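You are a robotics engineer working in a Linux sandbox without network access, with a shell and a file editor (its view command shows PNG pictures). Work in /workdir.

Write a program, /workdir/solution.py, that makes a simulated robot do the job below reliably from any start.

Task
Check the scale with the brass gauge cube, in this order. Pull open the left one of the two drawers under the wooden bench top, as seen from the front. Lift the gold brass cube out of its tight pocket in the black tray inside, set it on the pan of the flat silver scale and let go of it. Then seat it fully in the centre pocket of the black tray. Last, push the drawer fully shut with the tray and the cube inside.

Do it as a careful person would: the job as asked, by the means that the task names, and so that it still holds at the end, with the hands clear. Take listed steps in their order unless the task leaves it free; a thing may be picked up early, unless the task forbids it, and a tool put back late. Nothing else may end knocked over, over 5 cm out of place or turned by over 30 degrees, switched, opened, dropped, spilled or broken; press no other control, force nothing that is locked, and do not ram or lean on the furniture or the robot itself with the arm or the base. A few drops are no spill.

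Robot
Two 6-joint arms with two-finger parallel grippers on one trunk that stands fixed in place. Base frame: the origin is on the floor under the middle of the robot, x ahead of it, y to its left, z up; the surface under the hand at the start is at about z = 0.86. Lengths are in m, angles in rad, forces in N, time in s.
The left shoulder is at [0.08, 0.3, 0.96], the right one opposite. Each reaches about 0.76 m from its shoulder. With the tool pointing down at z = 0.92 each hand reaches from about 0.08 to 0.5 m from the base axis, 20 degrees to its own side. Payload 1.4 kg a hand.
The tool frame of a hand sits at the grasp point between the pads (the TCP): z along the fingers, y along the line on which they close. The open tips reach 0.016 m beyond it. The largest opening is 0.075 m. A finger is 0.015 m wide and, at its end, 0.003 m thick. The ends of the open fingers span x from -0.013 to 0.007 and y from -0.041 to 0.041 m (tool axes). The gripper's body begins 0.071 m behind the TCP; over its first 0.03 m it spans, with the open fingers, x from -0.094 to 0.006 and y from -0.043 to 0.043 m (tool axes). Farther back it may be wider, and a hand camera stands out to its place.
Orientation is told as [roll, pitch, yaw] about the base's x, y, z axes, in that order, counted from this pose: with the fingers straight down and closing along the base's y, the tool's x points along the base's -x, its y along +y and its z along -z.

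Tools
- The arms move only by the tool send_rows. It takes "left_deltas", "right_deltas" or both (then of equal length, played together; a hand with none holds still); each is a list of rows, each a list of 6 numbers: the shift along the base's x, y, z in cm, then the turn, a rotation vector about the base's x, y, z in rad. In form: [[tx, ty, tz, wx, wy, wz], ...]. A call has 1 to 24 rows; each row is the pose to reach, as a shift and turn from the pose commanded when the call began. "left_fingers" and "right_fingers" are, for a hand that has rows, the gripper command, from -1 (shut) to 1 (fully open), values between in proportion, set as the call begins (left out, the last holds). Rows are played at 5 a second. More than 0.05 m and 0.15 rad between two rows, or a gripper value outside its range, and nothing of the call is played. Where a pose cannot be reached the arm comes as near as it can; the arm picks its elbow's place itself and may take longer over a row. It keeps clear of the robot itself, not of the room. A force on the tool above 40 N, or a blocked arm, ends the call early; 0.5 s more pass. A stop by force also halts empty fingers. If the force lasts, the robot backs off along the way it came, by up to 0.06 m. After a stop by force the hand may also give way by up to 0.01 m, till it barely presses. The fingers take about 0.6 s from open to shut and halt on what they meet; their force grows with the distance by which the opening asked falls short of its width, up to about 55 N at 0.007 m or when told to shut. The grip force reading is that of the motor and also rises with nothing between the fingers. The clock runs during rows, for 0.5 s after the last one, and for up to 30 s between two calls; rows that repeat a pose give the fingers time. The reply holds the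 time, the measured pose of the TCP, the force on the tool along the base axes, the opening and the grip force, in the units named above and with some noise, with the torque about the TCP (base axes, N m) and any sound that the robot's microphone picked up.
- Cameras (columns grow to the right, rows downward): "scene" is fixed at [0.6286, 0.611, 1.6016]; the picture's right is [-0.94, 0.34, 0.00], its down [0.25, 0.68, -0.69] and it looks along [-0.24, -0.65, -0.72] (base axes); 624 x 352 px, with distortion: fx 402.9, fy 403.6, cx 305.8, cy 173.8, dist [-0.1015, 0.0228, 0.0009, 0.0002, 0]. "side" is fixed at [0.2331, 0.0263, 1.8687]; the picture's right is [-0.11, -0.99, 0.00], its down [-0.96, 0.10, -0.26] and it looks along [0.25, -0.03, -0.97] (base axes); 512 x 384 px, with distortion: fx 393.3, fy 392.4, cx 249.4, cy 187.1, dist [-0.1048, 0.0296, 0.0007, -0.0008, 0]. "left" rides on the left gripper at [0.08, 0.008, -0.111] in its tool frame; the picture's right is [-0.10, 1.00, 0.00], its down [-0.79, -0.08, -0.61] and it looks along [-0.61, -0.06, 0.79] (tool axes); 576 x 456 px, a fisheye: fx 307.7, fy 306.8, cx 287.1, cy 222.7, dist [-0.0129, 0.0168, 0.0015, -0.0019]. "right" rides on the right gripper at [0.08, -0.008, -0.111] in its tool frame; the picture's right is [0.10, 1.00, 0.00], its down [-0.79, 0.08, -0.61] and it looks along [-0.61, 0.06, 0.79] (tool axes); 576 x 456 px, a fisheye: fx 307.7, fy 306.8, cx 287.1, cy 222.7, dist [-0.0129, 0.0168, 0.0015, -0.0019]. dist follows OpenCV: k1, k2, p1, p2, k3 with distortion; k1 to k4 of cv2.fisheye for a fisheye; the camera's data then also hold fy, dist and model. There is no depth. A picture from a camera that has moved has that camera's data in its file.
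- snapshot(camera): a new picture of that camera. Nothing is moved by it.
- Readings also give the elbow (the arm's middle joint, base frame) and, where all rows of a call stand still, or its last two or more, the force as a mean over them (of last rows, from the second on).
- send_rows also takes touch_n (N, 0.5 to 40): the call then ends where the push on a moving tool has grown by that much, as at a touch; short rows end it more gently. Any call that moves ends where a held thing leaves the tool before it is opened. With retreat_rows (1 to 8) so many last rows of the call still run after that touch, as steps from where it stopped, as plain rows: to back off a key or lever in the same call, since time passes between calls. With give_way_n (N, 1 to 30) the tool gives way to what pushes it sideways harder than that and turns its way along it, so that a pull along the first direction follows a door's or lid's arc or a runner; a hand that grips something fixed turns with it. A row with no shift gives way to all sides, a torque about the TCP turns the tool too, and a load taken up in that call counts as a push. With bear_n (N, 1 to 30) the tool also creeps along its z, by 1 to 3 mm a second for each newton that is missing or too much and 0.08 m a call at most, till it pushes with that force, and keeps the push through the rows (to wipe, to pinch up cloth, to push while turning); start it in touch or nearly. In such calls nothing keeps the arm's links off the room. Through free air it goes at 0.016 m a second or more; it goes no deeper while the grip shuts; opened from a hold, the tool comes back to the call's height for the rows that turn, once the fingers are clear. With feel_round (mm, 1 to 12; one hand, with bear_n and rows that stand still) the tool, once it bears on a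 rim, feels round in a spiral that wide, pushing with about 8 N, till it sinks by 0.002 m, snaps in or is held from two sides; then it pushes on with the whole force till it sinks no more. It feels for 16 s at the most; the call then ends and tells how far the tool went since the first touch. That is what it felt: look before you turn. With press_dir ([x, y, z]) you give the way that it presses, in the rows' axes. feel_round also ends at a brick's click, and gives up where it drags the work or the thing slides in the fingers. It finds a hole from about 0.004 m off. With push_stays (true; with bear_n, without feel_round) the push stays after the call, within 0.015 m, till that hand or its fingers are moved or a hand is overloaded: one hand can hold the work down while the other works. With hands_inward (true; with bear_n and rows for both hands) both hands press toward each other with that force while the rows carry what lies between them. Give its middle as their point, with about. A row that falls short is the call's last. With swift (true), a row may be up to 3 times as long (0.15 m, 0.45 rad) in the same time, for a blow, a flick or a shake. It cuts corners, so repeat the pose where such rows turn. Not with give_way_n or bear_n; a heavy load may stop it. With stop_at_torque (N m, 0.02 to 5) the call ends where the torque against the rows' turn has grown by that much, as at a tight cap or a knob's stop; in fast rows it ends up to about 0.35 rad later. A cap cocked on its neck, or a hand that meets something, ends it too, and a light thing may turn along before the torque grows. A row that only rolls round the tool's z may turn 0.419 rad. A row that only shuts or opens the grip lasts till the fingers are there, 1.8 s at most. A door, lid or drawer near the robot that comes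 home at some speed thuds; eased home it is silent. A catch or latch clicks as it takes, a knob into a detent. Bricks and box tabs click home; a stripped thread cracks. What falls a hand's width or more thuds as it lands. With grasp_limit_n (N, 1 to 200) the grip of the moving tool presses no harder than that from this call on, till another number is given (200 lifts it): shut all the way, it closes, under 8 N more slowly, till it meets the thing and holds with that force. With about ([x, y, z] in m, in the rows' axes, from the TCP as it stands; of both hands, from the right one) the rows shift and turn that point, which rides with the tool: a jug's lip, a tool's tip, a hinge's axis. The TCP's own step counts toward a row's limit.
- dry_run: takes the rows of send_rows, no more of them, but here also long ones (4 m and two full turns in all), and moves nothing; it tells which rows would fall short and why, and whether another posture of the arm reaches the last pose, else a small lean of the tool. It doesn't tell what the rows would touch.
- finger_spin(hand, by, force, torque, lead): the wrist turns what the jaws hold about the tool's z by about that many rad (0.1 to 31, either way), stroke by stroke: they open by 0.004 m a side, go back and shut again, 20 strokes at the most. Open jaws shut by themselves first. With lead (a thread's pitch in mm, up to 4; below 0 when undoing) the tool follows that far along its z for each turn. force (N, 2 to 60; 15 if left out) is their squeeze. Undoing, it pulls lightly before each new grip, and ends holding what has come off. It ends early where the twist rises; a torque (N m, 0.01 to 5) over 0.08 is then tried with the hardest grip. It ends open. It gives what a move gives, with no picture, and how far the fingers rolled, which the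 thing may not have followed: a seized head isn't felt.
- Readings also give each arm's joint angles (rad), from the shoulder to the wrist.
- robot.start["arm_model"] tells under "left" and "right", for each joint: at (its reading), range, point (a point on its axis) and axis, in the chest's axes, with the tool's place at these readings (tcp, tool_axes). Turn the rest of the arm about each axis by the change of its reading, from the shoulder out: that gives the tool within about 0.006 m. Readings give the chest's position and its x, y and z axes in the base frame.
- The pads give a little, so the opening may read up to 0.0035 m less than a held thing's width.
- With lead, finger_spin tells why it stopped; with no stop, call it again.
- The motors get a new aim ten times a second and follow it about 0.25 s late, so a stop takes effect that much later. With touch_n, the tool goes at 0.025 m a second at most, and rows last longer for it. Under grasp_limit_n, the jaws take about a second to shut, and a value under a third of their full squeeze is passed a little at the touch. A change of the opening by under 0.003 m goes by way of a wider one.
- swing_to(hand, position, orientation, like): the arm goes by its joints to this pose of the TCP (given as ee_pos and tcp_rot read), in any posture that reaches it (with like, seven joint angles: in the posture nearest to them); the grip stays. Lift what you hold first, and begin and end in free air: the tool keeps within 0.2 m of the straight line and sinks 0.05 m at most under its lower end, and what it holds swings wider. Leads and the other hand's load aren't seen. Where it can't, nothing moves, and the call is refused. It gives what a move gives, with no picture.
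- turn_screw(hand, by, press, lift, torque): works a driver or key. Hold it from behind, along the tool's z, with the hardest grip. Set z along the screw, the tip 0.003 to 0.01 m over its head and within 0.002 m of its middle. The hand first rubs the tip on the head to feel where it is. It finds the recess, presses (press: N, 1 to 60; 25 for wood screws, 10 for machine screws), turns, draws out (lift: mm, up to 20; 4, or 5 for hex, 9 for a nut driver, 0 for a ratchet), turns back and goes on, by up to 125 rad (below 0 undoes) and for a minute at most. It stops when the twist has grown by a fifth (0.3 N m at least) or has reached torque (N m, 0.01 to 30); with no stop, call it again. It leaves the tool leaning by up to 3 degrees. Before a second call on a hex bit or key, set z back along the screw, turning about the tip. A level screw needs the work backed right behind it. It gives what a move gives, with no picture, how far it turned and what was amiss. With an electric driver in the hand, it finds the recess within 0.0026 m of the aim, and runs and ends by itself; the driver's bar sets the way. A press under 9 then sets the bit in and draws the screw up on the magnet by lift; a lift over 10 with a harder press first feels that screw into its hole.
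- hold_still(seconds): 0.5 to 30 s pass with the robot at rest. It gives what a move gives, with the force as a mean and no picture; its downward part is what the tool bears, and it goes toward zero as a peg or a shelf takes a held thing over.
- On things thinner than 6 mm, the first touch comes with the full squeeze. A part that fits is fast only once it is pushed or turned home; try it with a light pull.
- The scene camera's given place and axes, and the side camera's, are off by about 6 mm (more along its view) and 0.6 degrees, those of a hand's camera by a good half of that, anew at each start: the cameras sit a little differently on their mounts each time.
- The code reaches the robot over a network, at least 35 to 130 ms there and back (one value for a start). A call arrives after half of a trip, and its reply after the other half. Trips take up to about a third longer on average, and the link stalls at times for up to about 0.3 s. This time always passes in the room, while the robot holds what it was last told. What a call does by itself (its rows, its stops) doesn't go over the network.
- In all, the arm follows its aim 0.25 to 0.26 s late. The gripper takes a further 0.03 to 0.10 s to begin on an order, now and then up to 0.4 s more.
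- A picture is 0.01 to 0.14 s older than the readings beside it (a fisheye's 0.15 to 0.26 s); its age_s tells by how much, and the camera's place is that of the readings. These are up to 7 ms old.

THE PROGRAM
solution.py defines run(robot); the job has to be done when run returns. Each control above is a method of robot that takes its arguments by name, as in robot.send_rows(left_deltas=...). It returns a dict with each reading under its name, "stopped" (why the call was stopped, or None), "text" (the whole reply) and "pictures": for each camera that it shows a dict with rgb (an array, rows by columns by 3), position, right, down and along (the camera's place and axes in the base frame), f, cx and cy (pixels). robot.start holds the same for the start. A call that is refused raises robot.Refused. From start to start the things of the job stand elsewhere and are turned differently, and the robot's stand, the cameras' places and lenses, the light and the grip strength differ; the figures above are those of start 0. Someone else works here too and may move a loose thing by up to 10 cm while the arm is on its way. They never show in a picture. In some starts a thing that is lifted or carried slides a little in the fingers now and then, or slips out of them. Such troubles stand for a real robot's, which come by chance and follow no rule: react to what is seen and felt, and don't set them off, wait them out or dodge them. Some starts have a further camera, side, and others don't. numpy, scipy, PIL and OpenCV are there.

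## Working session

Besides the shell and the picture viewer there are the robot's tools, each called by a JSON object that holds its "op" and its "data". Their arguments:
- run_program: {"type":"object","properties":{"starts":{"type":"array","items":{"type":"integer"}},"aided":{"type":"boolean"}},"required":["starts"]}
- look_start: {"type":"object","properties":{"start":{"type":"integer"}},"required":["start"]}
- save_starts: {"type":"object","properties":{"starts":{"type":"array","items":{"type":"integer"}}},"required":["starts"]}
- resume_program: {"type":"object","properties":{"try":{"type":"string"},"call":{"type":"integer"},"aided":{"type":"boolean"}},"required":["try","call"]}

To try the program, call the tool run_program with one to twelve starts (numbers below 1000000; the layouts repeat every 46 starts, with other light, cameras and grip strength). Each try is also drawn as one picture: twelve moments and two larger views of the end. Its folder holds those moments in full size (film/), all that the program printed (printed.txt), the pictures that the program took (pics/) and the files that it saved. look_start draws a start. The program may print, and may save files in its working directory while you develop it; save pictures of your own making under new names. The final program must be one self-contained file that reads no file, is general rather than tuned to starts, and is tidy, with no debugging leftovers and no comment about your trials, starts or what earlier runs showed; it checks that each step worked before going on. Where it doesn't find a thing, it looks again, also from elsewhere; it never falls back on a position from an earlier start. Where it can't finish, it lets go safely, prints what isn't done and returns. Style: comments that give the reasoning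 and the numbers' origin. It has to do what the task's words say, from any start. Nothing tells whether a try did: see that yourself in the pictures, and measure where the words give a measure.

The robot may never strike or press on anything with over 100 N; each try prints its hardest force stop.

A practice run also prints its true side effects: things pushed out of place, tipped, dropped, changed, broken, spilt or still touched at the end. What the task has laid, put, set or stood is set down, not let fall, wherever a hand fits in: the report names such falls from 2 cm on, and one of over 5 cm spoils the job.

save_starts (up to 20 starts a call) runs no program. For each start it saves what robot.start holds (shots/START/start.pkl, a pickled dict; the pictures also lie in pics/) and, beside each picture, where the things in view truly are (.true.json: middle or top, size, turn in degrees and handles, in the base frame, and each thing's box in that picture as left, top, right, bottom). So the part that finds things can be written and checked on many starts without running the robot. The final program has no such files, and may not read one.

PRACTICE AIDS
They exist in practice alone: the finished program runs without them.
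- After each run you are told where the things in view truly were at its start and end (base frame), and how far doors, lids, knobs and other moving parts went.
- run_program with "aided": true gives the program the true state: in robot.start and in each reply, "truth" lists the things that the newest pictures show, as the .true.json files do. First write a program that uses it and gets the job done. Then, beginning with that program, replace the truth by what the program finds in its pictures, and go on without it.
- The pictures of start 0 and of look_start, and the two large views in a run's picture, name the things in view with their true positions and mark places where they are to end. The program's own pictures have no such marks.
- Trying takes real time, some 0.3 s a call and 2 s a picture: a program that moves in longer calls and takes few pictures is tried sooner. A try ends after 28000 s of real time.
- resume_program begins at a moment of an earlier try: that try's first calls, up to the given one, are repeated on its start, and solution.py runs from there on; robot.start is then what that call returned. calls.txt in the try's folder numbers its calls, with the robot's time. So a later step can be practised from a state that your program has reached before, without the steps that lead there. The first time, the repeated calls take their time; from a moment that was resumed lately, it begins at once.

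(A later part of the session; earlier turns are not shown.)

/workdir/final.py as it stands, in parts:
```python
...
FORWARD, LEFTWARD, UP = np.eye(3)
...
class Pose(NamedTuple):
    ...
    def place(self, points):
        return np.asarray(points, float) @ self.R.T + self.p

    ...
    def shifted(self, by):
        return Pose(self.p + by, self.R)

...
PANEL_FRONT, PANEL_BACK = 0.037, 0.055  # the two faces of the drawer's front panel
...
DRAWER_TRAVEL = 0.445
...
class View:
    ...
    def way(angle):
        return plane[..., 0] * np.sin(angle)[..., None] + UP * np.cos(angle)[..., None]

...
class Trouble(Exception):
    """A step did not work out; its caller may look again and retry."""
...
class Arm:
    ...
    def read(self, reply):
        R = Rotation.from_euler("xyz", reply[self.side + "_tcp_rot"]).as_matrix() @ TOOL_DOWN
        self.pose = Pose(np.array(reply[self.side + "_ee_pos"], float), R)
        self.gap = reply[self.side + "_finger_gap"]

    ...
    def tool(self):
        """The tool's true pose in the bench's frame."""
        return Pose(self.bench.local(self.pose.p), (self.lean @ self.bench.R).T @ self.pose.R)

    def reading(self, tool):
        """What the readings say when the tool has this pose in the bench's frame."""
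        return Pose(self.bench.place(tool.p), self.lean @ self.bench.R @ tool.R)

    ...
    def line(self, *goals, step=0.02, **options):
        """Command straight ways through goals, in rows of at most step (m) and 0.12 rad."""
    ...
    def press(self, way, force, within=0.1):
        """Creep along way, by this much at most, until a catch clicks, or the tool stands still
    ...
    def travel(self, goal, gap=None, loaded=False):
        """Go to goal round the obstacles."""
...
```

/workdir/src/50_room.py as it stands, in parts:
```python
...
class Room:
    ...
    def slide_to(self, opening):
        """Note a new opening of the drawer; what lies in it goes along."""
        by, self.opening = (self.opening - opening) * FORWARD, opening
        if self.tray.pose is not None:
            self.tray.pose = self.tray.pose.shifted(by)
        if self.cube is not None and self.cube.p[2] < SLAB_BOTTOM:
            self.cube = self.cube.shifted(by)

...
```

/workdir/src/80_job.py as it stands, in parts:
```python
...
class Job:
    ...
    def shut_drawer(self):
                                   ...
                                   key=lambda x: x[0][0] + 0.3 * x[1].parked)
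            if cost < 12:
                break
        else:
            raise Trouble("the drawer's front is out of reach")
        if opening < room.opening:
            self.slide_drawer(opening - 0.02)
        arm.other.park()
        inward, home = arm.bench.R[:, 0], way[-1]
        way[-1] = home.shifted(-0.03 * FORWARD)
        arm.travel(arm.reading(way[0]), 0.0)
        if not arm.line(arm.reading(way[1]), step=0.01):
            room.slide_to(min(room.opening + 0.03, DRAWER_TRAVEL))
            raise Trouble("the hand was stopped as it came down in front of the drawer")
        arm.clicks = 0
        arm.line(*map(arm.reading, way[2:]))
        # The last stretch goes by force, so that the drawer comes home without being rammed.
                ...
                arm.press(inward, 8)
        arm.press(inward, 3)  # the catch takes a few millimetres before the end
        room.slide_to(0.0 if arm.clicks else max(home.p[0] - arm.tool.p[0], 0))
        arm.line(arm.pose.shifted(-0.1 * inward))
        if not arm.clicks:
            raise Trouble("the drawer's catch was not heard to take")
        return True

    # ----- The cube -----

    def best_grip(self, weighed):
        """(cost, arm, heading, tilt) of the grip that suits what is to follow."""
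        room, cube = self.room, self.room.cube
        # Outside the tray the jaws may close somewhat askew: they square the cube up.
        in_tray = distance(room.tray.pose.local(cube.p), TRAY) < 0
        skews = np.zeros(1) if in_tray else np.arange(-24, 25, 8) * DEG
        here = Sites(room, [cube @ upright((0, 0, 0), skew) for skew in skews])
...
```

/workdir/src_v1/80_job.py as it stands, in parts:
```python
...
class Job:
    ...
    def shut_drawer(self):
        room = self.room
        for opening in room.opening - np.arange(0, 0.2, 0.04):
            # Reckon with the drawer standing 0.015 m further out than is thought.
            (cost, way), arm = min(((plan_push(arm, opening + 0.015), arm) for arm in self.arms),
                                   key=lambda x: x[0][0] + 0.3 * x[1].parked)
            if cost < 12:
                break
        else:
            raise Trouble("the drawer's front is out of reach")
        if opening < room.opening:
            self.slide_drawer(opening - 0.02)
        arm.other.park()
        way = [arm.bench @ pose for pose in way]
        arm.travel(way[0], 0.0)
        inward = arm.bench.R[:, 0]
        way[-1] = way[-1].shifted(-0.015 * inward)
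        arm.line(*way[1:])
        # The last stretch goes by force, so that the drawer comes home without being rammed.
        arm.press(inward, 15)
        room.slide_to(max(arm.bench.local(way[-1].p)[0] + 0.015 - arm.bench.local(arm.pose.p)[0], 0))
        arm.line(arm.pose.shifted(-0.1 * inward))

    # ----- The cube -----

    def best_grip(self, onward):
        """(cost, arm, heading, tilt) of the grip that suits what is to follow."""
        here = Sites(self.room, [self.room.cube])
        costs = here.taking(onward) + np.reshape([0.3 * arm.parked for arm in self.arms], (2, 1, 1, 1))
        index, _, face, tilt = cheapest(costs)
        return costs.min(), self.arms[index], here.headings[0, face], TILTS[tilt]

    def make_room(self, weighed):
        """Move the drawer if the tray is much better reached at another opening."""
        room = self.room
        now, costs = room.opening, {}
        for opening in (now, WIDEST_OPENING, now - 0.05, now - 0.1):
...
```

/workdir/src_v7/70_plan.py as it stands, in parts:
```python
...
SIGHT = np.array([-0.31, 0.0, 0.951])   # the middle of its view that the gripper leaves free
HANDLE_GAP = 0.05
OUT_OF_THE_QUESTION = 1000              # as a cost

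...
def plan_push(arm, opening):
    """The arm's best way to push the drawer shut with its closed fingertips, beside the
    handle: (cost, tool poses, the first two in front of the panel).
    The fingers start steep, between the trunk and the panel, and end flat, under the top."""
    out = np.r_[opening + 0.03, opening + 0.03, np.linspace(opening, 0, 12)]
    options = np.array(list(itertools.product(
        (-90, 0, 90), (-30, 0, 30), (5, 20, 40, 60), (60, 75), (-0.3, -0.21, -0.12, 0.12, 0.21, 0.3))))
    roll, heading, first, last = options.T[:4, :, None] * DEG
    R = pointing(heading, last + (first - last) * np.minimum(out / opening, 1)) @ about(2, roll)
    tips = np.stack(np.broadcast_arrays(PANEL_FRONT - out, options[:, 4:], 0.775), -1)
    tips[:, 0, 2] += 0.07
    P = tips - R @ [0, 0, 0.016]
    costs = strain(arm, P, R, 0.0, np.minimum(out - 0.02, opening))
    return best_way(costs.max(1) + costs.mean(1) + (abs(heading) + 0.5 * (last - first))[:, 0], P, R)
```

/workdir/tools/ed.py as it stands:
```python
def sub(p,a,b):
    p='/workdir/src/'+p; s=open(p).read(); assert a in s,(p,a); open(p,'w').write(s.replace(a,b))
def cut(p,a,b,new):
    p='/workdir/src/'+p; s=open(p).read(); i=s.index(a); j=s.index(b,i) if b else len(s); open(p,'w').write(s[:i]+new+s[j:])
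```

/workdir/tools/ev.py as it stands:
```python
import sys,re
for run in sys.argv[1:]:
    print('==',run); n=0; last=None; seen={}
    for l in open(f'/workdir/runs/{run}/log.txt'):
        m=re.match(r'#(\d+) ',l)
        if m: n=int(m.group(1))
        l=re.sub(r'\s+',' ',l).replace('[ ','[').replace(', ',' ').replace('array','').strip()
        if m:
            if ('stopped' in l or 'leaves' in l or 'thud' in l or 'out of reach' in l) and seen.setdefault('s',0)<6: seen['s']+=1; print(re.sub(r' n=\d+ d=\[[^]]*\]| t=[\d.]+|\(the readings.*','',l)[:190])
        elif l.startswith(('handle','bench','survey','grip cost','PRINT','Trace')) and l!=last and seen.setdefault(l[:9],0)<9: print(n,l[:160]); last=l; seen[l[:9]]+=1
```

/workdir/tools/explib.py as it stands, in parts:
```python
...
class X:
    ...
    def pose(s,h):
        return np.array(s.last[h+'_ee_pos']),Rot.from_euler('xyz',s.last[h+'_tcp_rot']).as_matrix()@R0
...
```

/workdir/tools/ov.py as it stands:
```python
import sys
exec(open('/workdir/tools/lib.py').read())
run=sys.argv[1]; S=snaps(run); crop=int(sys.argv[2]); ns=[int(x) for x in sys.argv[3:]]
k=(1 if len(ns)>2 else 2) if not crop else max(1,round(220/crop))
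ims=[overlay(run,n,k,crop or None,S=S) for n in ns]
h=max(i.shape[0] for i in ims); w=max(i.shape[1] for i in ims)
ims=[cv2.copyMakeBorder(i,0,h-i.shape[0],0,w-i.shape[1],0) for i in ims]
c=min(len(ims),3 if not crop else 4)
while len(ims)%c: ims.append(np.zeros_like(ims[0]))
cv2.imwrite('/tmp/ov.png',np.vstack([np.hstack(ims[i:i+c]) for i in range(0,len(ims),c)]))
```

```bash
cd /workdir; python tools/ev.py 028_start25; awk '/^#60 /,0' runs/028_start25/log.txt | sed 's/n=[0-9]* d=\[[^]]*\]//; s/(the readings.*stop)//; s/the commanded.*measured one//' | sed -E "s/\['stopped[^']*'/[/" | cut -c1-200
```

```text
== 028_start25
5 bench err [-12. -34. 0.] yaw 0.0 lean [0. 0. 0.]
8 handle err [5. 44. -29.] yaw 0.0 lean [-2.4 -3.3 0.7]
10 handle err [12. 35. -20.] yaw 0.0 lean [-1.8 -3.8 1. ]
12 handle err [11. 32. -20.] yaw 0.0 lean [-1.8 -3.5 0.4]
19 PRINT Done: open the left drawer.
21 survey opening 0.412 true 0.4217 tray (([-249.3 -52.3]) -2) scale None ['err [3. 14. -6.] yaw 0.0 lean [-1.9 -4.3 2.4]']
23 survey opening 0.412 true 0.4217 tray (([-249.3 -52.3]) -2) scale [132.4 -186. ] ['err [-1. 14. -14.] yaw 0.0 lean [-3.6 -3.3 0.8]']
23 grip cost 6.1 right heading 89 tilt 40 opening 0.412
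63 PRINT Done: set the cube on the scale.
63 grip cost 4.9 right heading 45 tilt 44 opening 0.412
65 PRINT Setback: the scale is not where it was.
67 survey opening 0.412 true 0.4217 tray (([-249.3 -52.3]) -2) scale [124.5 -189.2] ['err [-15. -10. 11.] yaw 0.0 lean [-2.9 7. 0.7]']
67 grip cost 13.3 right heading 45 tilt 44 opening 0.412
67 grip cost 11.8 right heading 45 tilt 44 opening 0.443
67 grip cost 14.9 right heading 45 tilt 44 opening 0.362
67 grip cost 21.3 right heading 45 tilt 56 opening 0.312
67 grip cost 13.3 right heading 45 tilt 44 opening 0.412
#88 r settle<land<set_down p=[0.402 -0.0416 0.7917] F=[-0.3 0.2 -0.9] gap=0.0002/19.9 stopped in row 6 (right hand): the held thing left the tool; the commanded pose is now the measured one 
88 PRINT Setback: the hand was stopped on its way with the cube.
90 survey opening 0.412 true 0.4217 tray (([-249.3 -52.3]) -2) scale [124.5 -189.2] ['err [-9. 2. -1.] yaw 0.0 lean [-1. 3.9 3.1]']
90 grip cost 0.4 left heading -7 tilt 16 opening 0.412
132 PRINT Done: seat the cube in the centre pocket.
#135 l shut_drawer p=[0.3535 0.1557 0.8072] F=[-0.7 0.6 -0.6] gap=0.0002/0.0 stopped in row 5 (left hand): the force on the tool passed its limit at 40 N 
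146 PRINT Setback: the left hand met nothing where it pressed.
#149 l shut_drawer p=[0.4278 0.0875 0.8071] F=[0.7 -0.5 -0.7] gap=0.0002/0.1 stopped in row 9 (left hand): the force on the tool passed its limit at 40 N 
165 PRINT Done: shut the drawer.
#60 t=112.6 r lift<release<set_down  p=[0.6416, -0.2516, 0.8938] F=[7.2, 0.8, -0.7] gap=0.0455/0.0  
#61 t=113.5 r lift<release<set_down  p=[0.6421, -0.2513, 0.9014] F=[-0.9, 0.3, -1.8] gap=0.0455/0.1  
#62 t=115.9 r withdraw<release<set_down  p=[0.6101, -0.2542, 0.9857] F=[8.3, 0.6, 2.0] gap=0.0455/0.0  
#63 snap right take_bearings<release<set_down TRUE cube rel [-42.4 -24.   12. ] yaw -45.0 tilt 0
   bearings drift [-5.3 -1.2 -4.4] lean [-2.1  5.3  0.7]  
   spot [-42.4 -26.2  15.2] yaw -45.0 lean [0.4 0.4]
PRINT Done: set the cube on the scale.
   grip cost 4.9 right heading 45 tilt 44 opening 0.412
#64 t=117.9 r travel<pick  p=[0.6012, -0.2492, 1.0137] F=[4.3, 0.7, 1.7] gap=0.0455/0.0  
#65 snap right take_bearings<pick TRUE cube rel [-42.4 -24.   12. ] yaw -45.0 tilt 0
PRINT Setback: the scale is not where it was.
#66 t=120.5 r travel<survey<find_missing  p=[0.5829, -0.1704, 1.0053] F=[-5.8, -3.1, -3.8] gap=0.0745/0.0  
#67 snap right survey<find_missing TRUE cube rel [-42.4 -24.   12. ] yaw -45.0 tilt 0
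   spot [-45.8 -26.4  11.9] yaw -44.6 lean [-0.8 -0.9]
   survey opening 0.412 true 0.4217 tray (array([-249.3,  -52.3]), -2) scale [ 124.5 -189.2] ['err [-15. -10.  11.] yaw 0.0 lean [-2.9  7.   0.7]']
   grip cost 13.3 right heading 45 tilt 44 opening 0.412
   grip cost 13.3 right heading 45 tilt 44 opening 0.412
   grip cost 11.8 right heading 45 tilt 44 opening 0.443
   grip cost 14.9 right heading 45 tilt 44 opening 0.362
   grip cost 21.3 right heading 45 tilt 56 opening 0.312
   grip cost 13.3 right heading 45 tilt 44 opening 0.412
#68 t=126.4 r travel<pick  p=[0.5987, -0.2525, 1.0076] F=[-2.8, 1.2, -1.9] gap=0.0463/0.0  
#69 snap right take_bearings<pick TRUE cube rel [-42.4 -24.   12. ] yaw -45.0 tilt 0
   bearings drift [-3.6  5.4 -6.6] lean [-2.2  5.3  0.5]  
   spot [-42.3 -25.8  15.1] yaw -44.4 lean [ 0.1 -0.1]
#70 t=129.9 r settle<pick  p=[0.6177, -0.25, 0.9532] F=[0.2, 1.5, 2.5] gap=0.0463/0.1  
#71 snap right take_bearings<pick TRUE cube rel [-42.4 -24.   12. ] yaw -45.0 tilt 0
   bearings drift [0. 0. 0.] lean [-2.2  5.3  0.5] UNSEEN 
   spot [-44.1 -27.5  14.8] yaw -44.1 lean [-1.2 -1.3]
#72 t=132.1 r settle<pick  p=[0.6284, -0.2517, 0.9165] F=[3.5, 1.0, 1.6] gap=0.0463/0.1  
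#73 snap right take_bearings<pick TRUE cube rel [-42.4 -24.   12. ] yaw -45.0 tilt 0
   bearings drift [0. 0. 0.] lean [-2.2  5.3  0.5] UNSEEN 
   spot [-43.3 -25.8  15.1] yaw -44.9 lean [-1.4 -1.4]
#74 t=134.2 r settle<pick  p=[0.64, -0.2502, 0.8947] F=[3.7, 0.0, 2.0] gap=0.0463/0.2  
#75 t=134.9 r settle<pick  p=[0.6391, -0.2509, 0.8925] F=[1.7, 1.8, 0.5] gap=0.0463/0.1  
#76 snap right take_bearings<pick TRUE cube rel [-42.4 -24.   12. ] yaw -45.0 tilt 0
   bearings drift [0. 0. 0.] lean [-2.2  5.3  0.5] UNSEEN 
   spot [-44.8 -27.2  16.9] yaw 44.8 lean [0.2 0. ]
#77 t=138.7 r grip<pick  p=[0.6391, -0.2502, 0.8922] F=[-2.1, 0.0, 1.1] gap=0.0245/39.5  
#78 t=139.8 r lift<pick  p=[0.6382, -0.2512, 0.8929] F=[8.0, 1.2, 0.8] gap=0.0245/39.5  
#79 t=140.8 r lift<pick  p=[0.6379, -0.2503, 0.893] F=[5.0, 1.0, -1.4] gap=0.0245/39.5  
#80 t=141.8 r lift<pick  p=[0.6378, -0.2504, 0.8932] F=[9.9, 0.6, -0.7] gap=0.0245/39.7  
#81 t=142.7 r lift<pick  p=[0.6371, -0.2509, 0.895] F=[5.6, 0.7, -2.5] gap=0.0245/39.5  
#82 t=143.7 r lift<pick  p=[0.6366, -0.2492, 0.9] F=[8.3, 1.1, -2.4] gap=0.0245/39.8  
#83 t=144.9 r pick  p=[0.6371, -0.2516, 0.9182] F=[-0.2, -0.5, -4.7] gap=0.0245/39.0  
#84 t=146.5 r withdraw<pick  p=[0.6247, -0.2519, 0.9643] F=[-7.8, 0.0, -5.0] gap=0.0245/39.3  
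#85 snap right pick TRUE cube rel [-51.6 -36.1  84. ] yaw -45.0 tilt 0
   in hand [ 7.   0.  14.4] tilt 39.1 change [0.3 0.6 0.4] [ 0.  -4.6  0. ] 
#86 t=154.2 r travel<land<set_down  p=[0.4124, -0.0479, 0.8351] F=[-6.4, -2.7, -1.4] gap=0.0245/39.9  
#87 snap right take_bearings<land<set_down TRUE cube rel [  44.5 -170.4  101. ] yaw -9.0 tilt 11
   bearings drift [-9.2 -8.9 18.3] lean [-1.   3.9  3.1]  held [  42.4 -171.9  102.7] yaw -9.0 lean [-7.2  3.3]
#88 t=159.7 r settle<land<set_down  p=[0.402, -0.0416, 0.7917] F=[-0.3, 0.2, -0.9] gap=0.0002/19.9 stopped in row 6 (right hand): the held thing left the tool; ']
PRINT Setback: the hand was stopped on its way with the cube.
#89 t=165.1 r travel<survey<find_missing  p=[0.3494, 0.0052, 0.8897] F=[0.4, -1.2, -3.4] gap=0.075/0.0  
#90 snap right survey<find_missing TRUE cube rel [  56.6 -175.4    4. ] yaw -7.0 tilt 90
   spot [  60.1 -188.3   19.6] yaw -5.6 lean [-0.7  0.1]
   survey opening 0.412 true 0.4217 tray (array([-249.3,  -52.3]), -2) scale [ 124.5 -189.2] ['err [-9.  2. -1.] yaw 0.0 lean [-1.   3.9  3.1]']
   grip cost 0.4 left heading -7 tilt 16 opening 0.412
#91 t=170.1 r travel<park<pick  p=[0.2437, -0.4431, 1.1025] F=[2.8, -0.4, 2.3] gap=0.075/0.1  
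#92 t=174.1 l travel<pick  p=[0.4011, -0.0529, 0.8654] F=[-0.4, 1.8, 1.9] gap=0.0459/0.1  
#93 snap left take_bearings<pick TRUE cube rel [  56.6 -175.4    4. ] yaw -7.0 tilt 90
   bearings drift [-14.2  -4.2   5.4] lean [-3.7 -3.   2.5]  
   spot [  52.2 -175.1   14.6] yaw -6.5 lean [-0.7 -0.2]
#94 t=177.7 l settle<pick  p=[0.394, -0.0564, 0.815] F=[0.8, -0.4, 2.0] gap=0.0459/0.0  
#95 snap left take_bearings<pick TRUE cube rel [  56.6 -175.4    4. ] yaw -7.0 tilt 90
   bearings drift [0. 0. 0.] lean [-3.7 -3.   2.5] LOW 
   spot [  54.6 -177.7    8.4] yaw -6.9 lean [ 0.5 -0.2]
#96 t=180.0 l settle<pick  p=[0.3941, -0.0602, 0.7697] F=[-1.7, 1.3, 2.3] gap=0.0459/0.0  
#97 snap left take_bearings<pick TRUE cube rel [  56.6 -175.4    4. ] yaw -7.0 tilt 90
   bearings drift [0. 0. 0.] lean [-3.7 -3.   2.5] LOW 
   spot [  56.2 -178.3    6. ] yaw -6.8 lean [1. 0.]
#98 t=181.8 l settle<pick  p=[0.3967, -0.0623, 0.7411] F=[-3.0, 3.3, 2.3] gap=0.0459/0.0  
#99 t=182.6 l settle<pick  p=[0.3985, -0.0643, 0.7416] F=[-3.7, 4.5, 2.3] gap=0.0459/0.1  
#100 snap left take_bearings<pick TRUE cube rel [  56.6 -175.4    4. ] yaw -7.0 tilt 90
   bearings drift [0. 0. 0.] lean [-3.7 -3.   2.5] LOW 
   spot [  55.8 -177.8    5.5] yaw -7.4 lean [-1.   0.3]
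#101 t=186.1 l grip<pick  p=[0.3986, -0.0645, 0.7417] F=[-3.0, 3.2, 1.7] gap=0.0245/39.5  
#102 t=187.1 l lift<pick  p=[0.399, -0.065, 0.7427] F=[-1.3, 1.8, -0.7] gap=0.0245/39.4  
#103 t=188.0 l lift<pick  p=[0.4, -0.0668, 0.7449] F=[4.5, -4.2, -2.9] gap=0.0245/39.2  
#104 t=189.0 l lift<pick  p=[0.4006, -0.0668, 0.7455] F=[-1.4, 1.4, -3.1] gap=0.0245/39.2  
#105 t=190.0 l lift<pick  p=[0.4029, -0.0688, 0.7501] F=[1.8, -2.6, -3.7] gap=0.0245/39.3  
#106 t=191.2 l pick  p=[0.4014, -0.0681, 0.7675] F=[-3.7, 3.7, -2.1] gap=0.0245/39.0  
#107 t=192.8 l withdraw<pick  p=[0.399, -0.0643, 0.8166] F=[4.6, -2.7, -2.7] gap=0.0245/39.3  
#108 snap left pick TRUE cube rel [  57.3 -174.7   77. ] yaw 1.0 tilt 89
#109 t=198.2 l travel<land<seat  p=[0.4828, 0.1094, 0.8512] F=[-3.9, 0.9, -3.4] gap=0.0245/39.0  
#110 snap left take_bearings<land<seat TRUE cube rel [-10.6  -2.1 113. ] yaw 23.0 tilt 112
   bearings drift [0.3 8.5 1.8] lean [-2.4 -3.8  2.5]  held [-10.8  -3.2 111.7] yaw -1.8 lean [-8.6 17.8]
#111 t=201.7 l settle<land<seat  p=[0.4946, 0.1034, 0.8214] F=[-0.6, -1.0, 0.6] gap=0.0245/39.1  
#112 t=202.7 l settle<land<seat  p=[0.4905, 0.1047, 0.8084] F=[0.7, 0.2, 0.5] gap=0.0245/39.3  
#113 snap left take_bearings<land<seat TRUE cube rel [-1.4  0.  71. ] yaw 28.0 tilt 111
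   bearings drift [-1.1 -1.4 -0.5] lean [-1.7 -4.2  2.6]  held [-1.2  0.5 69.5] yaw -1.6 lean [-11.1  18.2]
#114 t=204.7 l settle<land<seat  p=[0.4908, 0.0996, 0.7838] F=[-4.4, 1.4, 0.2] gap=0.0245/39.0  
#115 snap left take_bearings<land<seat TRUE cube rel [ 2.1 -2.1 47. ] yaw 28.0 tilt 111
   bearings drift [ 0.1 -1.5 -0.4] lean [-1.8 -3.7  2.5]  held [ 1.8 -1.2 45.6] yaw -1.9 lean [-10.9  18.1]
#116 t=206.6 l settle<land<seat  p=[0.4896, 0.0975, 0.7635] F=[-5.8, 2.4, 1.2] gap=0.0245/39.1  
#117 t=207.3 l settle<land<seat  p=[0.4921, 0.0973, 0.7651] F=[-2.4, 0.6, -0.1] gap=0.0245/39.3  
#118 t=209.1 l press<land<seat  p=[0.4951, 0.0966, 0.755] F=[-3.7, 1.2, 3.7] gap=0.0245/38.6  
#119 t=210.9 l press<land<seat  p=[0.4951, 0.0966, 0.7541] F=[-4.9, 0.5, 4.6] gap=0.0245/39.6  
#120 t=212.3 l seat<set_down  p=[0.4964, 0.1002, 0.7549] F=[1.5, -0.8, 4.4] gap=0.0245/39.7  
#121 t=213.7 l seat<set_down  p=[0.4965, 0.103, 0.755] F=[3.9, -2.3, 2.9] gap=0.0245/40.0  
#122 t=215.0 l seat<set_down  p=[0.4969, 0.1091, 0.7551] F=[4.1, -3.2, 3.2] gap=0.0245/39.5  
#123 t=216.2 l seat<set_down  p=[0.4952, 0.1141, 0.7549] F=[4.5, -3.4, 2.1] gap=0.0245/39.2  
#124 t=217.0 l seat<set_down  p=[0.4949, 0.1148, 0.7553] F=[5.9, -4.0, 2.3] gap=0.0245/38.8  
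#125 t=217.8 l seat<set_down  p=[0.4942, 0.1164, 0.7552] F=[5.9, -2.7, 1.7] gap=0.0245/39.6  
#126 t=220.1 l grip<release<seat  p=[0.4906, 0.1266, 0.7494] F=[0.6, -0.8, 0.4] gap=0.0456/0.3  
#127 t=221.3 l lift<release<seat  p=[0.4909, 0.1269, 0.7502] F=[3.3, -1.5, -1.6] gap=0.0455/0.6  
#128 t=222.3 l lift<release<seat  p=[0.4917, 0.128, 0.7534] F=[4.4, -1.1, -2.5] gap=0.0455/0.2  
#129 t=223.2 l lift<release<seat  p=[0.4921, 0.1292, 0.758] F=[2.1, -1.2, -1.4] gap=0.0455/0.0  
#130 t=224.4 l withdraw<release<seat  p=[0.4909, 0.1307, 0.7826] F=[3.4, -1.5, -2.4] gap=0.0455/0.1  
#131 snap left take_bearings<release<seat TRUE cube rel [-1.4  1.4 12. ] yaw 35.0 tilt 90
   bearings drift [-1.4  9.7  0.9] lean [-1.3 -4.1  2.4]  
#132 t=227.2 l withdraw<seat<set_down  p=[0.4829, 0.1409, 0.8387] F=[-0.7, -0.4, -2.7] gap=0.0455/0.2  
PRINT Done: seat the cube in the centre pocket.
#133 t=232.3 l travel<shut_drawer  p=[0.3229, 0.1874, 0.8772] F=[4.8, 0.6, 0.5] gap=0.0002/7.0  
#134 t=234.3 l shut_drawer  p=[0.3238, 0.1876, 0.8107] F=[0.1, 1.0, 2.2] gap=0.0002/7.2  
#135 t=235.8 l shut_drawer  p=[0.3535, 0.1557, 0.8072] F=[-0.7, 0.6, -0.6] gap=0.0002/0.0 stopped in row 5 (left hand): the force on the tool passed its limit at 40 N ; ']
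#136 t=237.5 l press<shut_drawer  p=[0.3536, 0.1518, 0.8021] F=[-4.6, 4.6, 1.7] gap=0.0002/0.0  
#137 t=239.3 l press<shut_drawer  p=[0.3569, 0.1472, 0.7988] F=[-5.5, 4.4, 2.8] gap=0.0002/0.1  
#138 t=241.1 l press<shut_drawer  p=[0.3628, 0.1408, 0.7979] F=[-6.7, 4.0, 1.6] gap=0.0002/0.2  
#139 t=242.9 l press<shut_drawer  p=[0.3707, 0.1321, 0.7978] F=[-6.1, 5.4, 1.6] gap=0.0002/0.1  
#140 t=244.7 l press<shut_drawer  p=[0.3783, 0.1244, 0.7979] F=[-4.9, 4.3, 2.3] gap=0.0002/0.1  
#141 t=246.4 l press<shut_drawer  p=[0.3858, 0.1166, 0.7972] F=[-7.6, 5.3, 2.1] gap=0.0002/0.1  
#142 t=248.2 l press<shut_drawer  p=[0.3928, 0.1088, 0.7975] F=[-6.0, 4.5, 1.3] gap=0.0002/0.1  
#143 t=250.0 l press<shut_drawer  p=[0.4016, 0.0997, 0.7974] F=[-8.4, 5.6, 2.2] gap=0.0002/0.1  
#144 t=251.8 l press<shut_drawer  p=[0.4099, 0.0914, 0.7973] F=[-6.3, 4.2, 1.3] gap=0.0002/0.1  
#145 t=253.5 l press<shut_drawer  p=[0.4179, 0.0829, 0.7974] F=[-6.3, 5.8, 1.5] gap=0.0002/0.0  
#146 t=255.3 l press<shut_drawer  p=[0.4261, 0.0743, 0.7974] F=[-8.2, 5.3, 2.1] gap=0.0002/0.0  
PRINT Setback: the left hand met nothing where it pressed.
#147 t=259.0 l travel<shut_drawer  p=[0.3436, 0.1712, 0.8799] F=[-2.4, 0.3, 1.6] gap=0.0002/0.0  
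#148 t=260.9 l shut_drawer  p=[0.3417, 0.173, 0.8115] F=[0.0, -1.6, 2.7] gap=0.0002/0.0  
#149 t=263.2 l shut_drawer  p=[0.4278, 0.0875, 0.8071] F=[0.7, -0.5, -0.7] gap=0.0002/0.1 stopped in row 9 (left hand): the force on the tool passed its limit at 40 N ; ']
#150 t=265.0 l press<shut_drawer  p=[0.4303, 0.0841, 0.8033] F=[-5.2, 5.2, 1.7] gap=0.0002/0.0  
#151 t=266.8 l press<shut_drawer  p=[0.4356, 0.078, 0.8006] F=[-6.0, 4.6, 2.9] gap=0.0002/0.0  
#152 t=268.6 l press<shut_drawer  p=[0.4429, 0.0703, 0.7988] F=[-5.3, 4.9, 2.6] gap=0.0002/0.1  
#153 t=270.4 l press<shut_drawer  p=[0.4511, 0.0619, 0.7987] F=[-6.6, 5.5, 2.7] gap=0.0002/0.1  
#154 t=272.1 l press<shut_drawer  p=[0.4595, 0.0533, 0.7984] F=[-9.6, 7.6, 3.8] gap=0.0002/0.0  
#155 t=273.9 l press<shut_drawer  p=[0.4682, 0.0444, 0.7986] F=[-6.1, 4.8, 3.4] gap=0.0002/0.0  
#156 t=275.7 l press<shut_drawer  p=[0.4764, 0.0357, 0.7987] F=[-5.0, 5.0, 2.8] gap=0.0002/0.0  
#157 t=277.5 l press<shut_drawer  p=[0.4853, 0.0266, 0.7988] F=[-7.1, 5.5, 3.4] gap=0.0002/0.0  
#158 t=279.2 l press<shut_drawer  p=[0.494, 0.0181, 0.7989] F=[-7.4, 6.2, 2.7] gap=0.0002/0.1  
#159 t=281.0 l press<shut_drawer  p=[0.5027, 0.0087, 0.7989] F=[-8.6, 6.1, 3.0] gap=0.0002/0.0  
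PRINT Setback: the left hand met nothing where it pressed.
#160 t=284.9 l travel<shut_drawer  p=[0.3315, 0.1767, 0.8763] F=[2.7, -0.3, -0.3] gap=0.0002/0.0  
#161 t=286.9 l shut_drawer  p=[0.3312, 0.1755, 0.8108] F=[0.5, 1.0, 2.7] gap=0.0002/0.1  
#162 t=292.0 l shut_drawer  p=[0.6235, -0.1166, 0.7989] F=[-2.2, 3.6, 0.9] gap=0.0002/0.0  
#163 t=293.8 l press<shut_drawer  p=[0.6376, -0.1301, 0.8065] F=[-9.8, 6.9, 5.9] gap=0.0002/0.1  ['heard: click']
#164 t=295.6 l press<shut_drawer  p=[0.6383, -0.1308, 0.8065] F=[-8.0, 6.9, 3.9] gap=0.0003/0.2  
#165 t=297.2 l shut_drawer  p=[0.565, -0.0638, 0.7825] F=[5.5, -4.0, -6.7] gap=0.0002/0.0  
PRINT Done: shut the drawer.
#166 t=302.4 l travel<park<let_go  p=[0.2452, 0.4465, 1.1158] F=[1.7, 1.1, 2.3] gap=0.0002/0.1  
```

View /workdir/runs/028_start25/film.png

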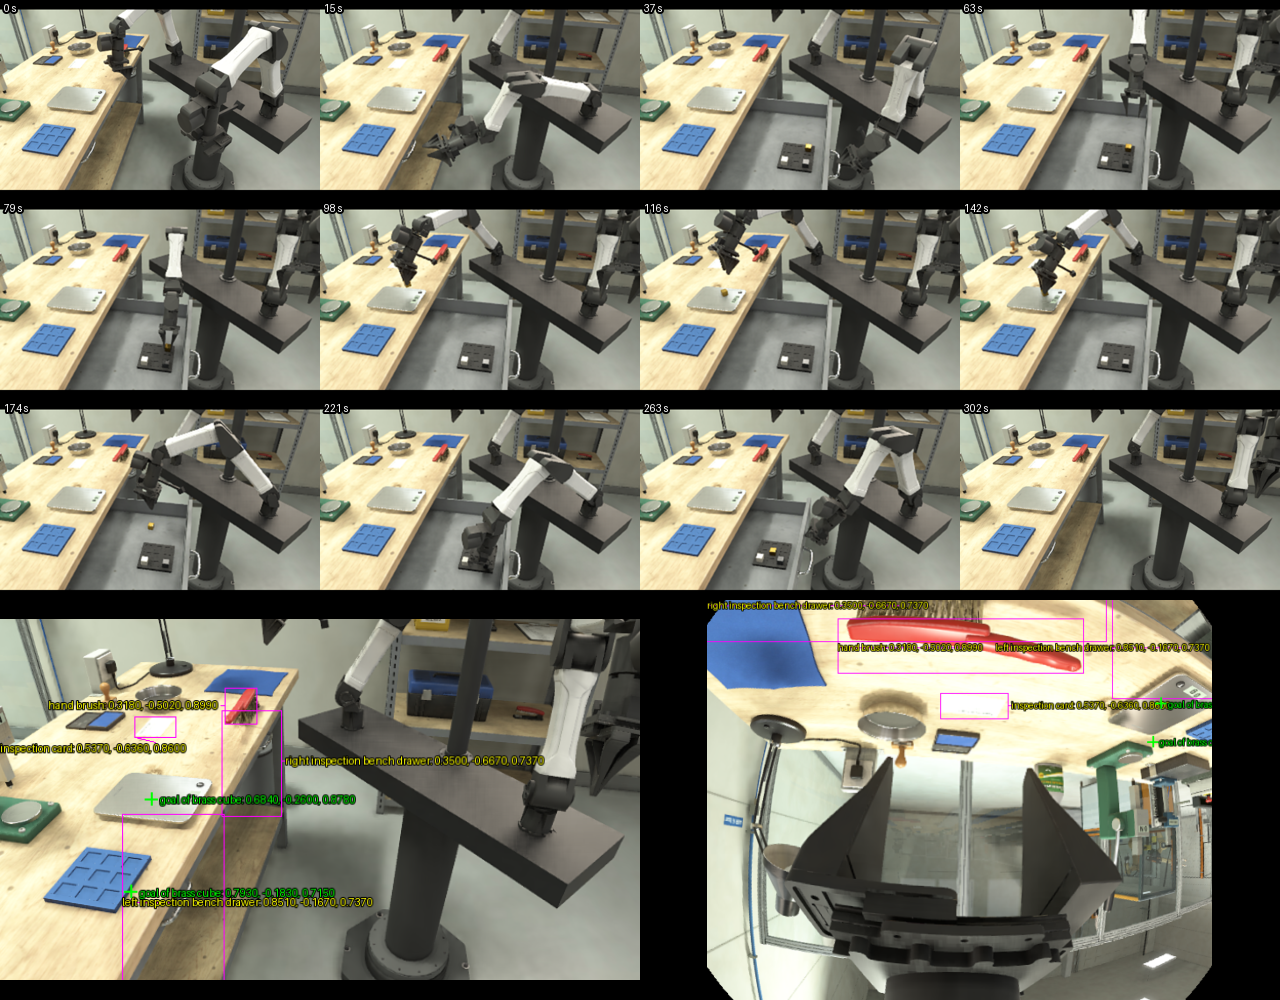

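```bash
cd /workdir; cat > /tmp/e.py <<'E'
exec(open('tools/ed.py').read())
cut('80_job.py','        inward, home = arm.bench.R[:, 0], way[-1]','    # ----- The cube','''        inward = arm.bench.R[:, 0]
        arm.travel(arm.reading(way[0]), 0.0)
        if not arm.line(arm.reading(way[1]), step=0.01):
            room.slide_to(min(room.opening + 0.03, DRAWER_TRAVEL))
            raise Trouble("the hand was stopped as it came down in front of the drawer")
        arm.clicks = 0
        try:
            # The last 0.03 m go by force, so that the drawer comes home without being rammed.
            if arm.line(*map(arm.reading, way[2:-1] + [way[-1].shifted(-0.03 * FORWARD)]), step=0.008):
                for _ in range(3):
                    if not arm.clicks:
                        arm.press(inward, 8)
            if not arm.clicks:
                raise Trouble("the drawer's catch was not heard to take")
            arm.press(inward, 3)  # the catch takes a few millimetres before the end
        finally:
            room.slide_to(0.0 if arm.clicks else max(PANEL_FRONT - arm.tool.place(TIP)[0], 0))
            arm.line(arm.pose.shifted(-(0.1 if arm.clicks else 0.02) * inward))
        return True

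''')
sub('70_plan.py','''HANDLE_GAP = 0.05
''','''TIP = np.array([0.0, 0.0, 0.016])       # the ends of the fingers
HANDLE_GAP = 0.05
''')
sub('70_plan.py','P = tips - R @ [0, 0, 0.016]','P = tips - R @ TIP')
E
python /tmp/e.py; python tools/ev.py 028_start12 | tail -4;  python tools/ev.py 028_start22; grep "snap.*\(release\|survey\)\|PRINT\|   survey" runs/028_start22/log.txt | cut -c1-170 | head -90
```

```text
115 PRINT Done: seat the cube in the centre pocket.
#122 l press<shut_drawer p=[0.6365 -0.153 0.7783] F=[-9.9 6.8 3.3] gap=0.0/0.0 stopped in row 6 (left hand): the force on the tool passed its limit at 40 N 
#123 l press<shut_drawer p=[0.6362 -0.1532 0.7787] F=[-2.6 0.9 0.7] gap=0.0/0.1 stopped in row 4 (left hand): the force on the tool passed its limit at 40 N 
124 PRINT Done: shut the drawer.
== 028_start22
3 bench err [-1. 7. 0.] yaw 0.5 lean [0. 0. 0.]
6 handle err [8. -6. -10.] yaw 0.5 lean [-3.6 -1.5 -1. ]
9 handle err [7. -13. -11.] yaw 0.5 lean [-3.4 -1.1 -1. ]
17 PRINT Done: open the left drawer.
20 survey opening 0.419 true 0.4214 tray (([-253.4 -149.4]) -4) scale None ['err [4. -10. -11.] yaw 0.5 lean [-2.1 0.6 4. ]']
22 survey opening 0.419 true 0.4214 tray (([-253.4 -149.4]) -4) scale [127.1 -207. ] ['err [4. -12. -16.] yaw 0.5 lean [-2.5 -1.4 -0. ]']
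22 grip cost 24.4 left heading -91 tilt 20 opening 0.419
22 grip cost 23.0 right heading -1 tilt -4 opening 0.443
22 grip cost 27.2 left heading -91 tilt 28 opening 0.369
22 grip cost 30.8 left heading -91 tilt 40 opening 0.319
22 grip cost 24.4 left heading -91 tilt 20 opening 0.419
#38 l withdraw<pick p=[0.372 -0.1375 0.8287] F=[-1.1 0.1 0.0] gap=0.0001/39.5 stopped in row 5 (left hand): the held thing left the tool; the commanded pose is now the measured one ['stopped
39 PRINT Setback: the cube has slipped out of the fingers.
41 survey opening 0.419 true 0.4214 tray (([-253.4 -149.4]) -4) scale [127.1 -207. ] ['err [8. -13. -10.] yaw 0.5 lean [-3.9 0.3 3.8]']
41 grip cost 25.1 right heading -3 tilt 8 opening 0.419
41 grip cost 23.0 right heading -3 tilt -4 opening 0.443
41 grip cost 29.6 left heading -93 tilt 40 opening 0.369
41 grip cost 33.0 left heading -93 tilt 36 opening 0.319
44 PRINT Setback: the tray has been moved.
46 survey opening 0.419 true 0.4214 tray (([-249.2 -121.4]) 1) scale [127.1 -207. ] ['err [9. -14. -6.] yaw 0.5 lean [-0.4 -2.1 -0.5]']
48 survey opening 0.419 true 0.4214 tray (([-249.2 -121.4]) 1) scale [127.1 -207. ] ['err [8. -14. -6.] yaw 0.5 lean [-0.4 -2.1 -0.5]']
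97 PRINT Setback: the scale has been moved.
115 PRINT Done: set the cube on the scale.
200 survey opening 0.419 true 0.4212 tray (([-242.7 -116.9]) 1) scale [135.2 -180.1] ['err [11. -13. -4.] yaw 0.5 lean [0.2 -2.4 -0.5]']
242 survey opening 0.419 true 0.4213 tray (([-242.7 -116.9]) 1) scale [135.2 -180.1] ['err [17. -12. -6.] yaw 0.5 lean [0.5 -3.2 -0.2]']
285 survey opening 0.419 true 0.4214 tray (([-252.3 -112.3]) 1) scale [135.2 -180.1] ['err [14. -13. -5.] yaw 0.5 lean [0.7 -2.4 -0.2]']
329 survey opening 0.419 true 0.4215 tray (([-261.4 -114.9]) -1) scale [135.2 -180.1] ['err [7. -13. -4.] yaw 0.5 lean [1. -2.2 0.9]']
470 PRINT Setback: the cube has slipped out of the fingers.
#489 r withdraw<pick p=[0.3966 -0.0704 0.8169] F=[-0.1 -0.2 0.2] gap=0.0002/18.4 stopped in row 5 (right hand): the held thing left the tool; the commanded pose is now the measured one ['sto
735 PRINT Not done since the cube has slipped out of the fingers: seat the cube in the centre pocket; shut the drawer.
#1 snap scene survey_bench<open_drawer
#3 snap left survey_bench<open_drawer
PRINT Done: open the left drawer.
#20 snap left survey<find_missing TRUE cube rel [-42. -42.  12.] yaw 0.0 tilt 0
   survey opening 0.419 true 0.4214 tray (array([-253.4, -149.4]), -4) scale None ['err [  4. -10. -11.] yaw 0.5 lean [-2.1  0.6  4. ]']
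#22 snap left survey<find_missing
   survey opening 0.419 true 0.4214 tray (array([-253.4, -149.4]), -4) scale [ 127.1 -207. ] ['err [  4. -12. -16.] yaw 0.5 lean [-2.5 -1.4 -0. ]']
PRINT Setback: the cube has slipped out of the fingers.
#41 snap left survey<find_missing TRUE cube rel [-47. -46.  15.] yaw 0.0 tilt 0
   survey opening 0.419 true 0.4214 tray (array([-253.4, -149.4]), -4) scale [ 127.1 -207. ] ['err [  8. -13. -10.] yaw 0.5 lean [-3.9  0.3  3.8]']
PRINT Setback: the tray has been moved.
#46 snap right survey<find_missing TRUE cube rel [-47. -46.  15.] yaw 0.0 tilt 0
   survey opening 0.419 true 0.4214 tray (array([-249.2, -121.4]), 1) scale [ 127.1 -207. ] ['err [  9. -14.  -6.] yaw 0.5 lean [-0.4 -2.1 -0.5]']
#48 snap right survey<find_missing TRUE cube rel [-47. -46.  15.] yaw 0.0 tilt 0
   survey opening 0.419 true 0.4214 tray (array([-249.2, -121.4]), 1) scale [ 127.1 -207. ] ['err [  8. -14.  -6.] yaw 0.5 lean [-0.4 -2.1 -0.5]']
#79 snap right take_bearings<release<set_down TRUE cube rel [ 117. -104.    4.] yaw 9.0 tilt 0
PRINT Setback: the scale has been moved.
#115 snap right take_bearings<release<set_down TRUE cube rel [-41. -36.  12.] yaw -1.0 tilt 0
PRINT Done: set the cube on the scale.
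#156 snap right take_bearings<release<set_down TRUE cube rel [131. -98.   4.] yaw 10.0 tilt 0
#197 snap right take_bearings<release<seat TRUE cube rel [ 0.  0. 12.] yaw 0.0 tilt 0
#200 snap right survey<find_missing TRUE cube rel [ 0.  0. 12.] yaw 0.0 tilt 0
   survey opening 0.419 true 0.4212 tray (array([-242.7, -116.9]), 1) scale [ 135.2 -180.1] ['err [ 11. -13.  -4.] yaw 0.5 lean [ 0.2 -2.4 -0.5]']
#239 snap right take_bearings<release<seat TRUE cube rel [-1.  1. 12.] yaw 0.0 tilt 0
#242 snap right survey<find_missing TRUE cube rel [-1.  1. 12.] yaw 0.0 tilt 0
   survey opening 0.419 true 0.4213 tray (array([-242.7, -116.9]), 1) scale [ 135.2 -180.1] ['err [ 17. -12.  -6.] yaw 0.5 lean [ 0.5 -3.2 -0.2]']
#282 snap right take_bearings<release<seat TRUE cube rel [-1.  1. 12.] yaw 0.0 tilt 0
#285 snap right survey<find_missing TRUE cube rel [-1.  1. 12.] yaw 0.0 tilt 0
   survey opening 0.419 true 0.4214 tray (array([-252.3, -112.3]), 1) scale [ 135.2 -180.1] ['err [ 14. -13.  -5.] yaw 0.5 lean [ 0.7 -2.4 -0.2]']
#326 snap right take_bearings<release<seat TRUE cube rel [-1.  1. 12.] yaw 0.0 tilt 0
#329 snap right survey<find_missing TRUE cube rel [-1.  1. 12.] yaw 0.0 tilt 0
   survey opening 0.419 true 0.4215 tray (array([-261.4, -114.9]), -1) scale [ 135.2 -180.1] ['err [  7. -13.  -4.] yaw 0.5 lean [ 1.  -2.2  0.9]']
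#368 snap right take_bearings<release<seat TRUE cube rel [-2.  1. 12.] yaw 1.0 tilt 0
#371 snap right survey<find_missing TRUE cube rel [-2.  1. 12.] yaw 1.0 tilt 0
   survey opening 0.419 true 0.4215 tray (array([-258.7, -116.7]), -1) scale [ 135.2 -180.1] ['err [ 13. -17.  -4.] yaw 0.5 lean [ 0.9 -2.5  0.8]']
#412 snap right take_bearings<release<seat TRUE cube rel [-2.  0. 12.] yaw 0.0 tilt 0
#415 snap right survey<find_missing TRUE cube rel [-2.  0. 12.] yaw 0.0 tilt 0
   survey opening 0.419 true 0.4216 tray (array([-258.7, -116.7]), -1) scale [ 135.2 -180.1] ['err [ 18. -21.  -7.] yaw 0.5 lean [ 0.6 -2.9  1.2]']
#452 snap right take_bearings<release<seat TRUE cube rel [-1.  0. 12.] yaw 0.0 tilt 0
#455 snap right survey<find_missing TRUE cube rel [-1.  0. 12.] yaw 0.0 tilt 0
   survey opening 0.419 true 0.4216 tray (array([-258.7, -116.7]), -1) scale [ 135.2 -180.1] ['err [ 20. -23.  -7.] yaw 0.5 lean [ 0.4 -2.8  1.2]']
PRINT Setback: the cube has slipped out of the fingers.
#474 snap right survey<find_missing TRUE cube rel [-3. -5. 15.] yaw -3.0 tilt 0
   survey opening 0.419 true 0.4217 tray (array([-258.7, -116.7]), -1) scale [ 135.2 -180.1] ['err [ 17. -21.  -2.] yaw 0.5 lean [ 0.4 -2.6  1.7]']
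PRINT Setback: the cube has slipped out of the fingers.
#492 snap right survey<find_missing TRUE cube rel [-5. -4. 15.] yaw -3.0 tilt 0
   survey opening 0.419 true 0.4216 tray (array([-258.7, -116.7]), -1) scale [ 135.2 -180.1] ['err [ 19. -21.  -2.] yaw 0.5 lean [ 0.3 -3.1  1.4]']
#533 snap right take_bearings<release<seat TRUE cube rel [ 0.  0. 12.] yaw 1.0 tilt 0
#536 snap right survey<find_missing TRUE cube rel [ 0.  0. 12.] yaw 1.0 tilt 0
   survey opening 0.419 true 0.4217 tray (array([-258.7, -116.7]), -1) scale [ 135.2 -180.1] ['err [ 27. -26.  -8.] yaw 0.5 lean [ 0.5 -2.7  1.3]']
#572 snap right take_bearings<release<seat TRUE cube rel [-2.  1. 12.] yaw 0.0 tilt 0
#575 snap right survey<find_missing TRUE cube rel [-2.  1. 12.] yaw 0.0 tilt 0
   survey opening 0.419 true 0.4218 tray (array([-258.7, -116.7]), -1) scale [ 135.2 -180.1] ['err [ 27. -28.  -8.] yaw 0.5 lean [ 0.4 -2.3  1.3]']
#614 snap right take_bearings<release<seat TRUE cube rel [-2.  1. 12.] yaw 0.0 tilt 0
#617 snap right survey<find_missing TRUE cube rel [-2.  1. 12.] yaw 0.0 tilt 0
   survey opening 0.419 true 0.4218 tray (array([-258.7, -116.7]), -1) scale [ 135.2 -180.1] ['err [ 29. -30.  -7.] yaw 0.5 lean [ 0.4 -2.8  1. ]']
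#654 snap right take_bearings<release<seat TRUE cube rel [-2.  1. 12.] yaw 0.0 tilt 0
#657 snap right survey<find_missing TRUE cube rel [-2.  1. 12.] yaw 0.0 tilt 0
   survey opening 0.419 true 0.4219 tray (array([-258.7, -116.7]), -1) scale [ 135.2 -180.1] ['err [ 31. -33.  -7.] yaw 0.5 lean [-0.1 -2.3  1.1]']
#695 snap right take_bearings<release<seat TRUE cube rel [-1.  1. 12.] yaw 1.0 tilt 0
#698 snap right survey<find_missing TRUE cube rel [-1.  1. 12.] yaw 1.0 tilt 0
   survey opening 0.419 true 0.4219 tray (array([-258.7, -116.7]), -1) scale [ 135.2 -180.1] ['err [ 34. -34.  -7.] yaw 0.5 lean [-0.2 -2.4  1.1]']
#734 snap right take_bearings<release<seat TRUE cube rel [ 1.  1. 12.] yaw 0.0 tilt 0
PRINT Not done, since the cube has slipped out of the fingers: seat the cube in the centre pocket; shut the drawer.
```

```bash
cd /workdir; grep -A1 "snap.*release<seat" runs/028_start22/log.txt | grep bearings; python tools/ov.py 028_start22 0 20 197 200 239 242 412
```

```text
#197 snap right take_bearings<release<seat TRUE cube rel [ 0.  0. 12.] yaw 0.0 tilt 0
   bearings drift [2.8 6.  1.2] lean [ 0.2 -2.2  0.5]  
#239 snap right take_bearings<release<seat TRUE cube rel [-1.  1. 12.] yaw 0.0 tilt 0
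   bearings drift [-5.   3.5  0.8] lean [ 0.5 -3.2 -0.2]  
#282 snap right take_bearings<release<seat TRUE cube rel [-1.  1. 12.] yaw 0.0 tilt 0
   bearings drift [-5.5  5.4  1.1] lean [ 0.8 -2.9 -0.2]  
#326 snap right take_bearings<release<seat TRUE cube rel [-1.  1. 12.] yaw 0.0 tilt 0
   bearings drift [-4.1  4.   0.8] lean [ 0.8 -3.3 -0.2]  
#368 snap right take_bearings<release<seat TRUE cube rel [-2.  1. 12.] yaw 1.0 tilt 0
   bearings drift [-2.7  3.4  1. ] lean [ 1.  -3.2  1.3]  
#412 snap right take_bearings<release<seat TRUE cube rel [-2.  0. 12.] yaw 0.0 tilt 0
   bearings drift [-5.9  4.6  1.7] lean [ 0.6 -2.9  1.2]  
#452 snap right take_bearings<release<seat TRUE cube rel [-1.  0. 12.] yaw 0.0 tilt 0
   bearings drift [-2.4  4.4  1.2] lean [ 0.4 -2.8  1.2]  
#533 snap right take_bearings<release<seat TRUE cube rel [ 0.  0. 12.] yaw 1.0 tilt 0
   bearings drift [-4.7  5.9  1.3] lean [ 0.5 -2.7  1.3]  
#572 snap right take_bearings<release<seat TRUE cube rel [-2.  1. 12.] yaw 0.0 tilt 0
   bearings drift [-1.6  3.6  1.1] lean [ 0.4 -2.3  1.3]  
#614 snap right take_bearings<release<seat TRUE cube rel [-2.  1. 12.] yaw 0.0 tilt 0
   bearings drift [-1.6  4.1  1.1] lean [ 0.4 -2.8  1. ]  
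#654 snap right take_bearings<release<seat TRUE cube rel [-2.  1. 12.] yaw 0.0 tilt 0
   bearings drift [-2.7  5.8  1.2] lean [-0.1 -2.3  1.1]  
#695 snap right take_bearings<release<seat TRUE cube rel [-1.  1. 12.] yaw 1.0 tilt 0
   bearings drift [-1.9  4.2 -0.2] lean [-0.2 -2.4  1.1]  
#734 snap right take_bearings<release<seat TRUE cube rel [ 1.  1. 12.] yaw 0.0 tilt 0
   bearings drift [2.8 5.6 3.4] lean [ 1.2 -2.4  2. ]  
```

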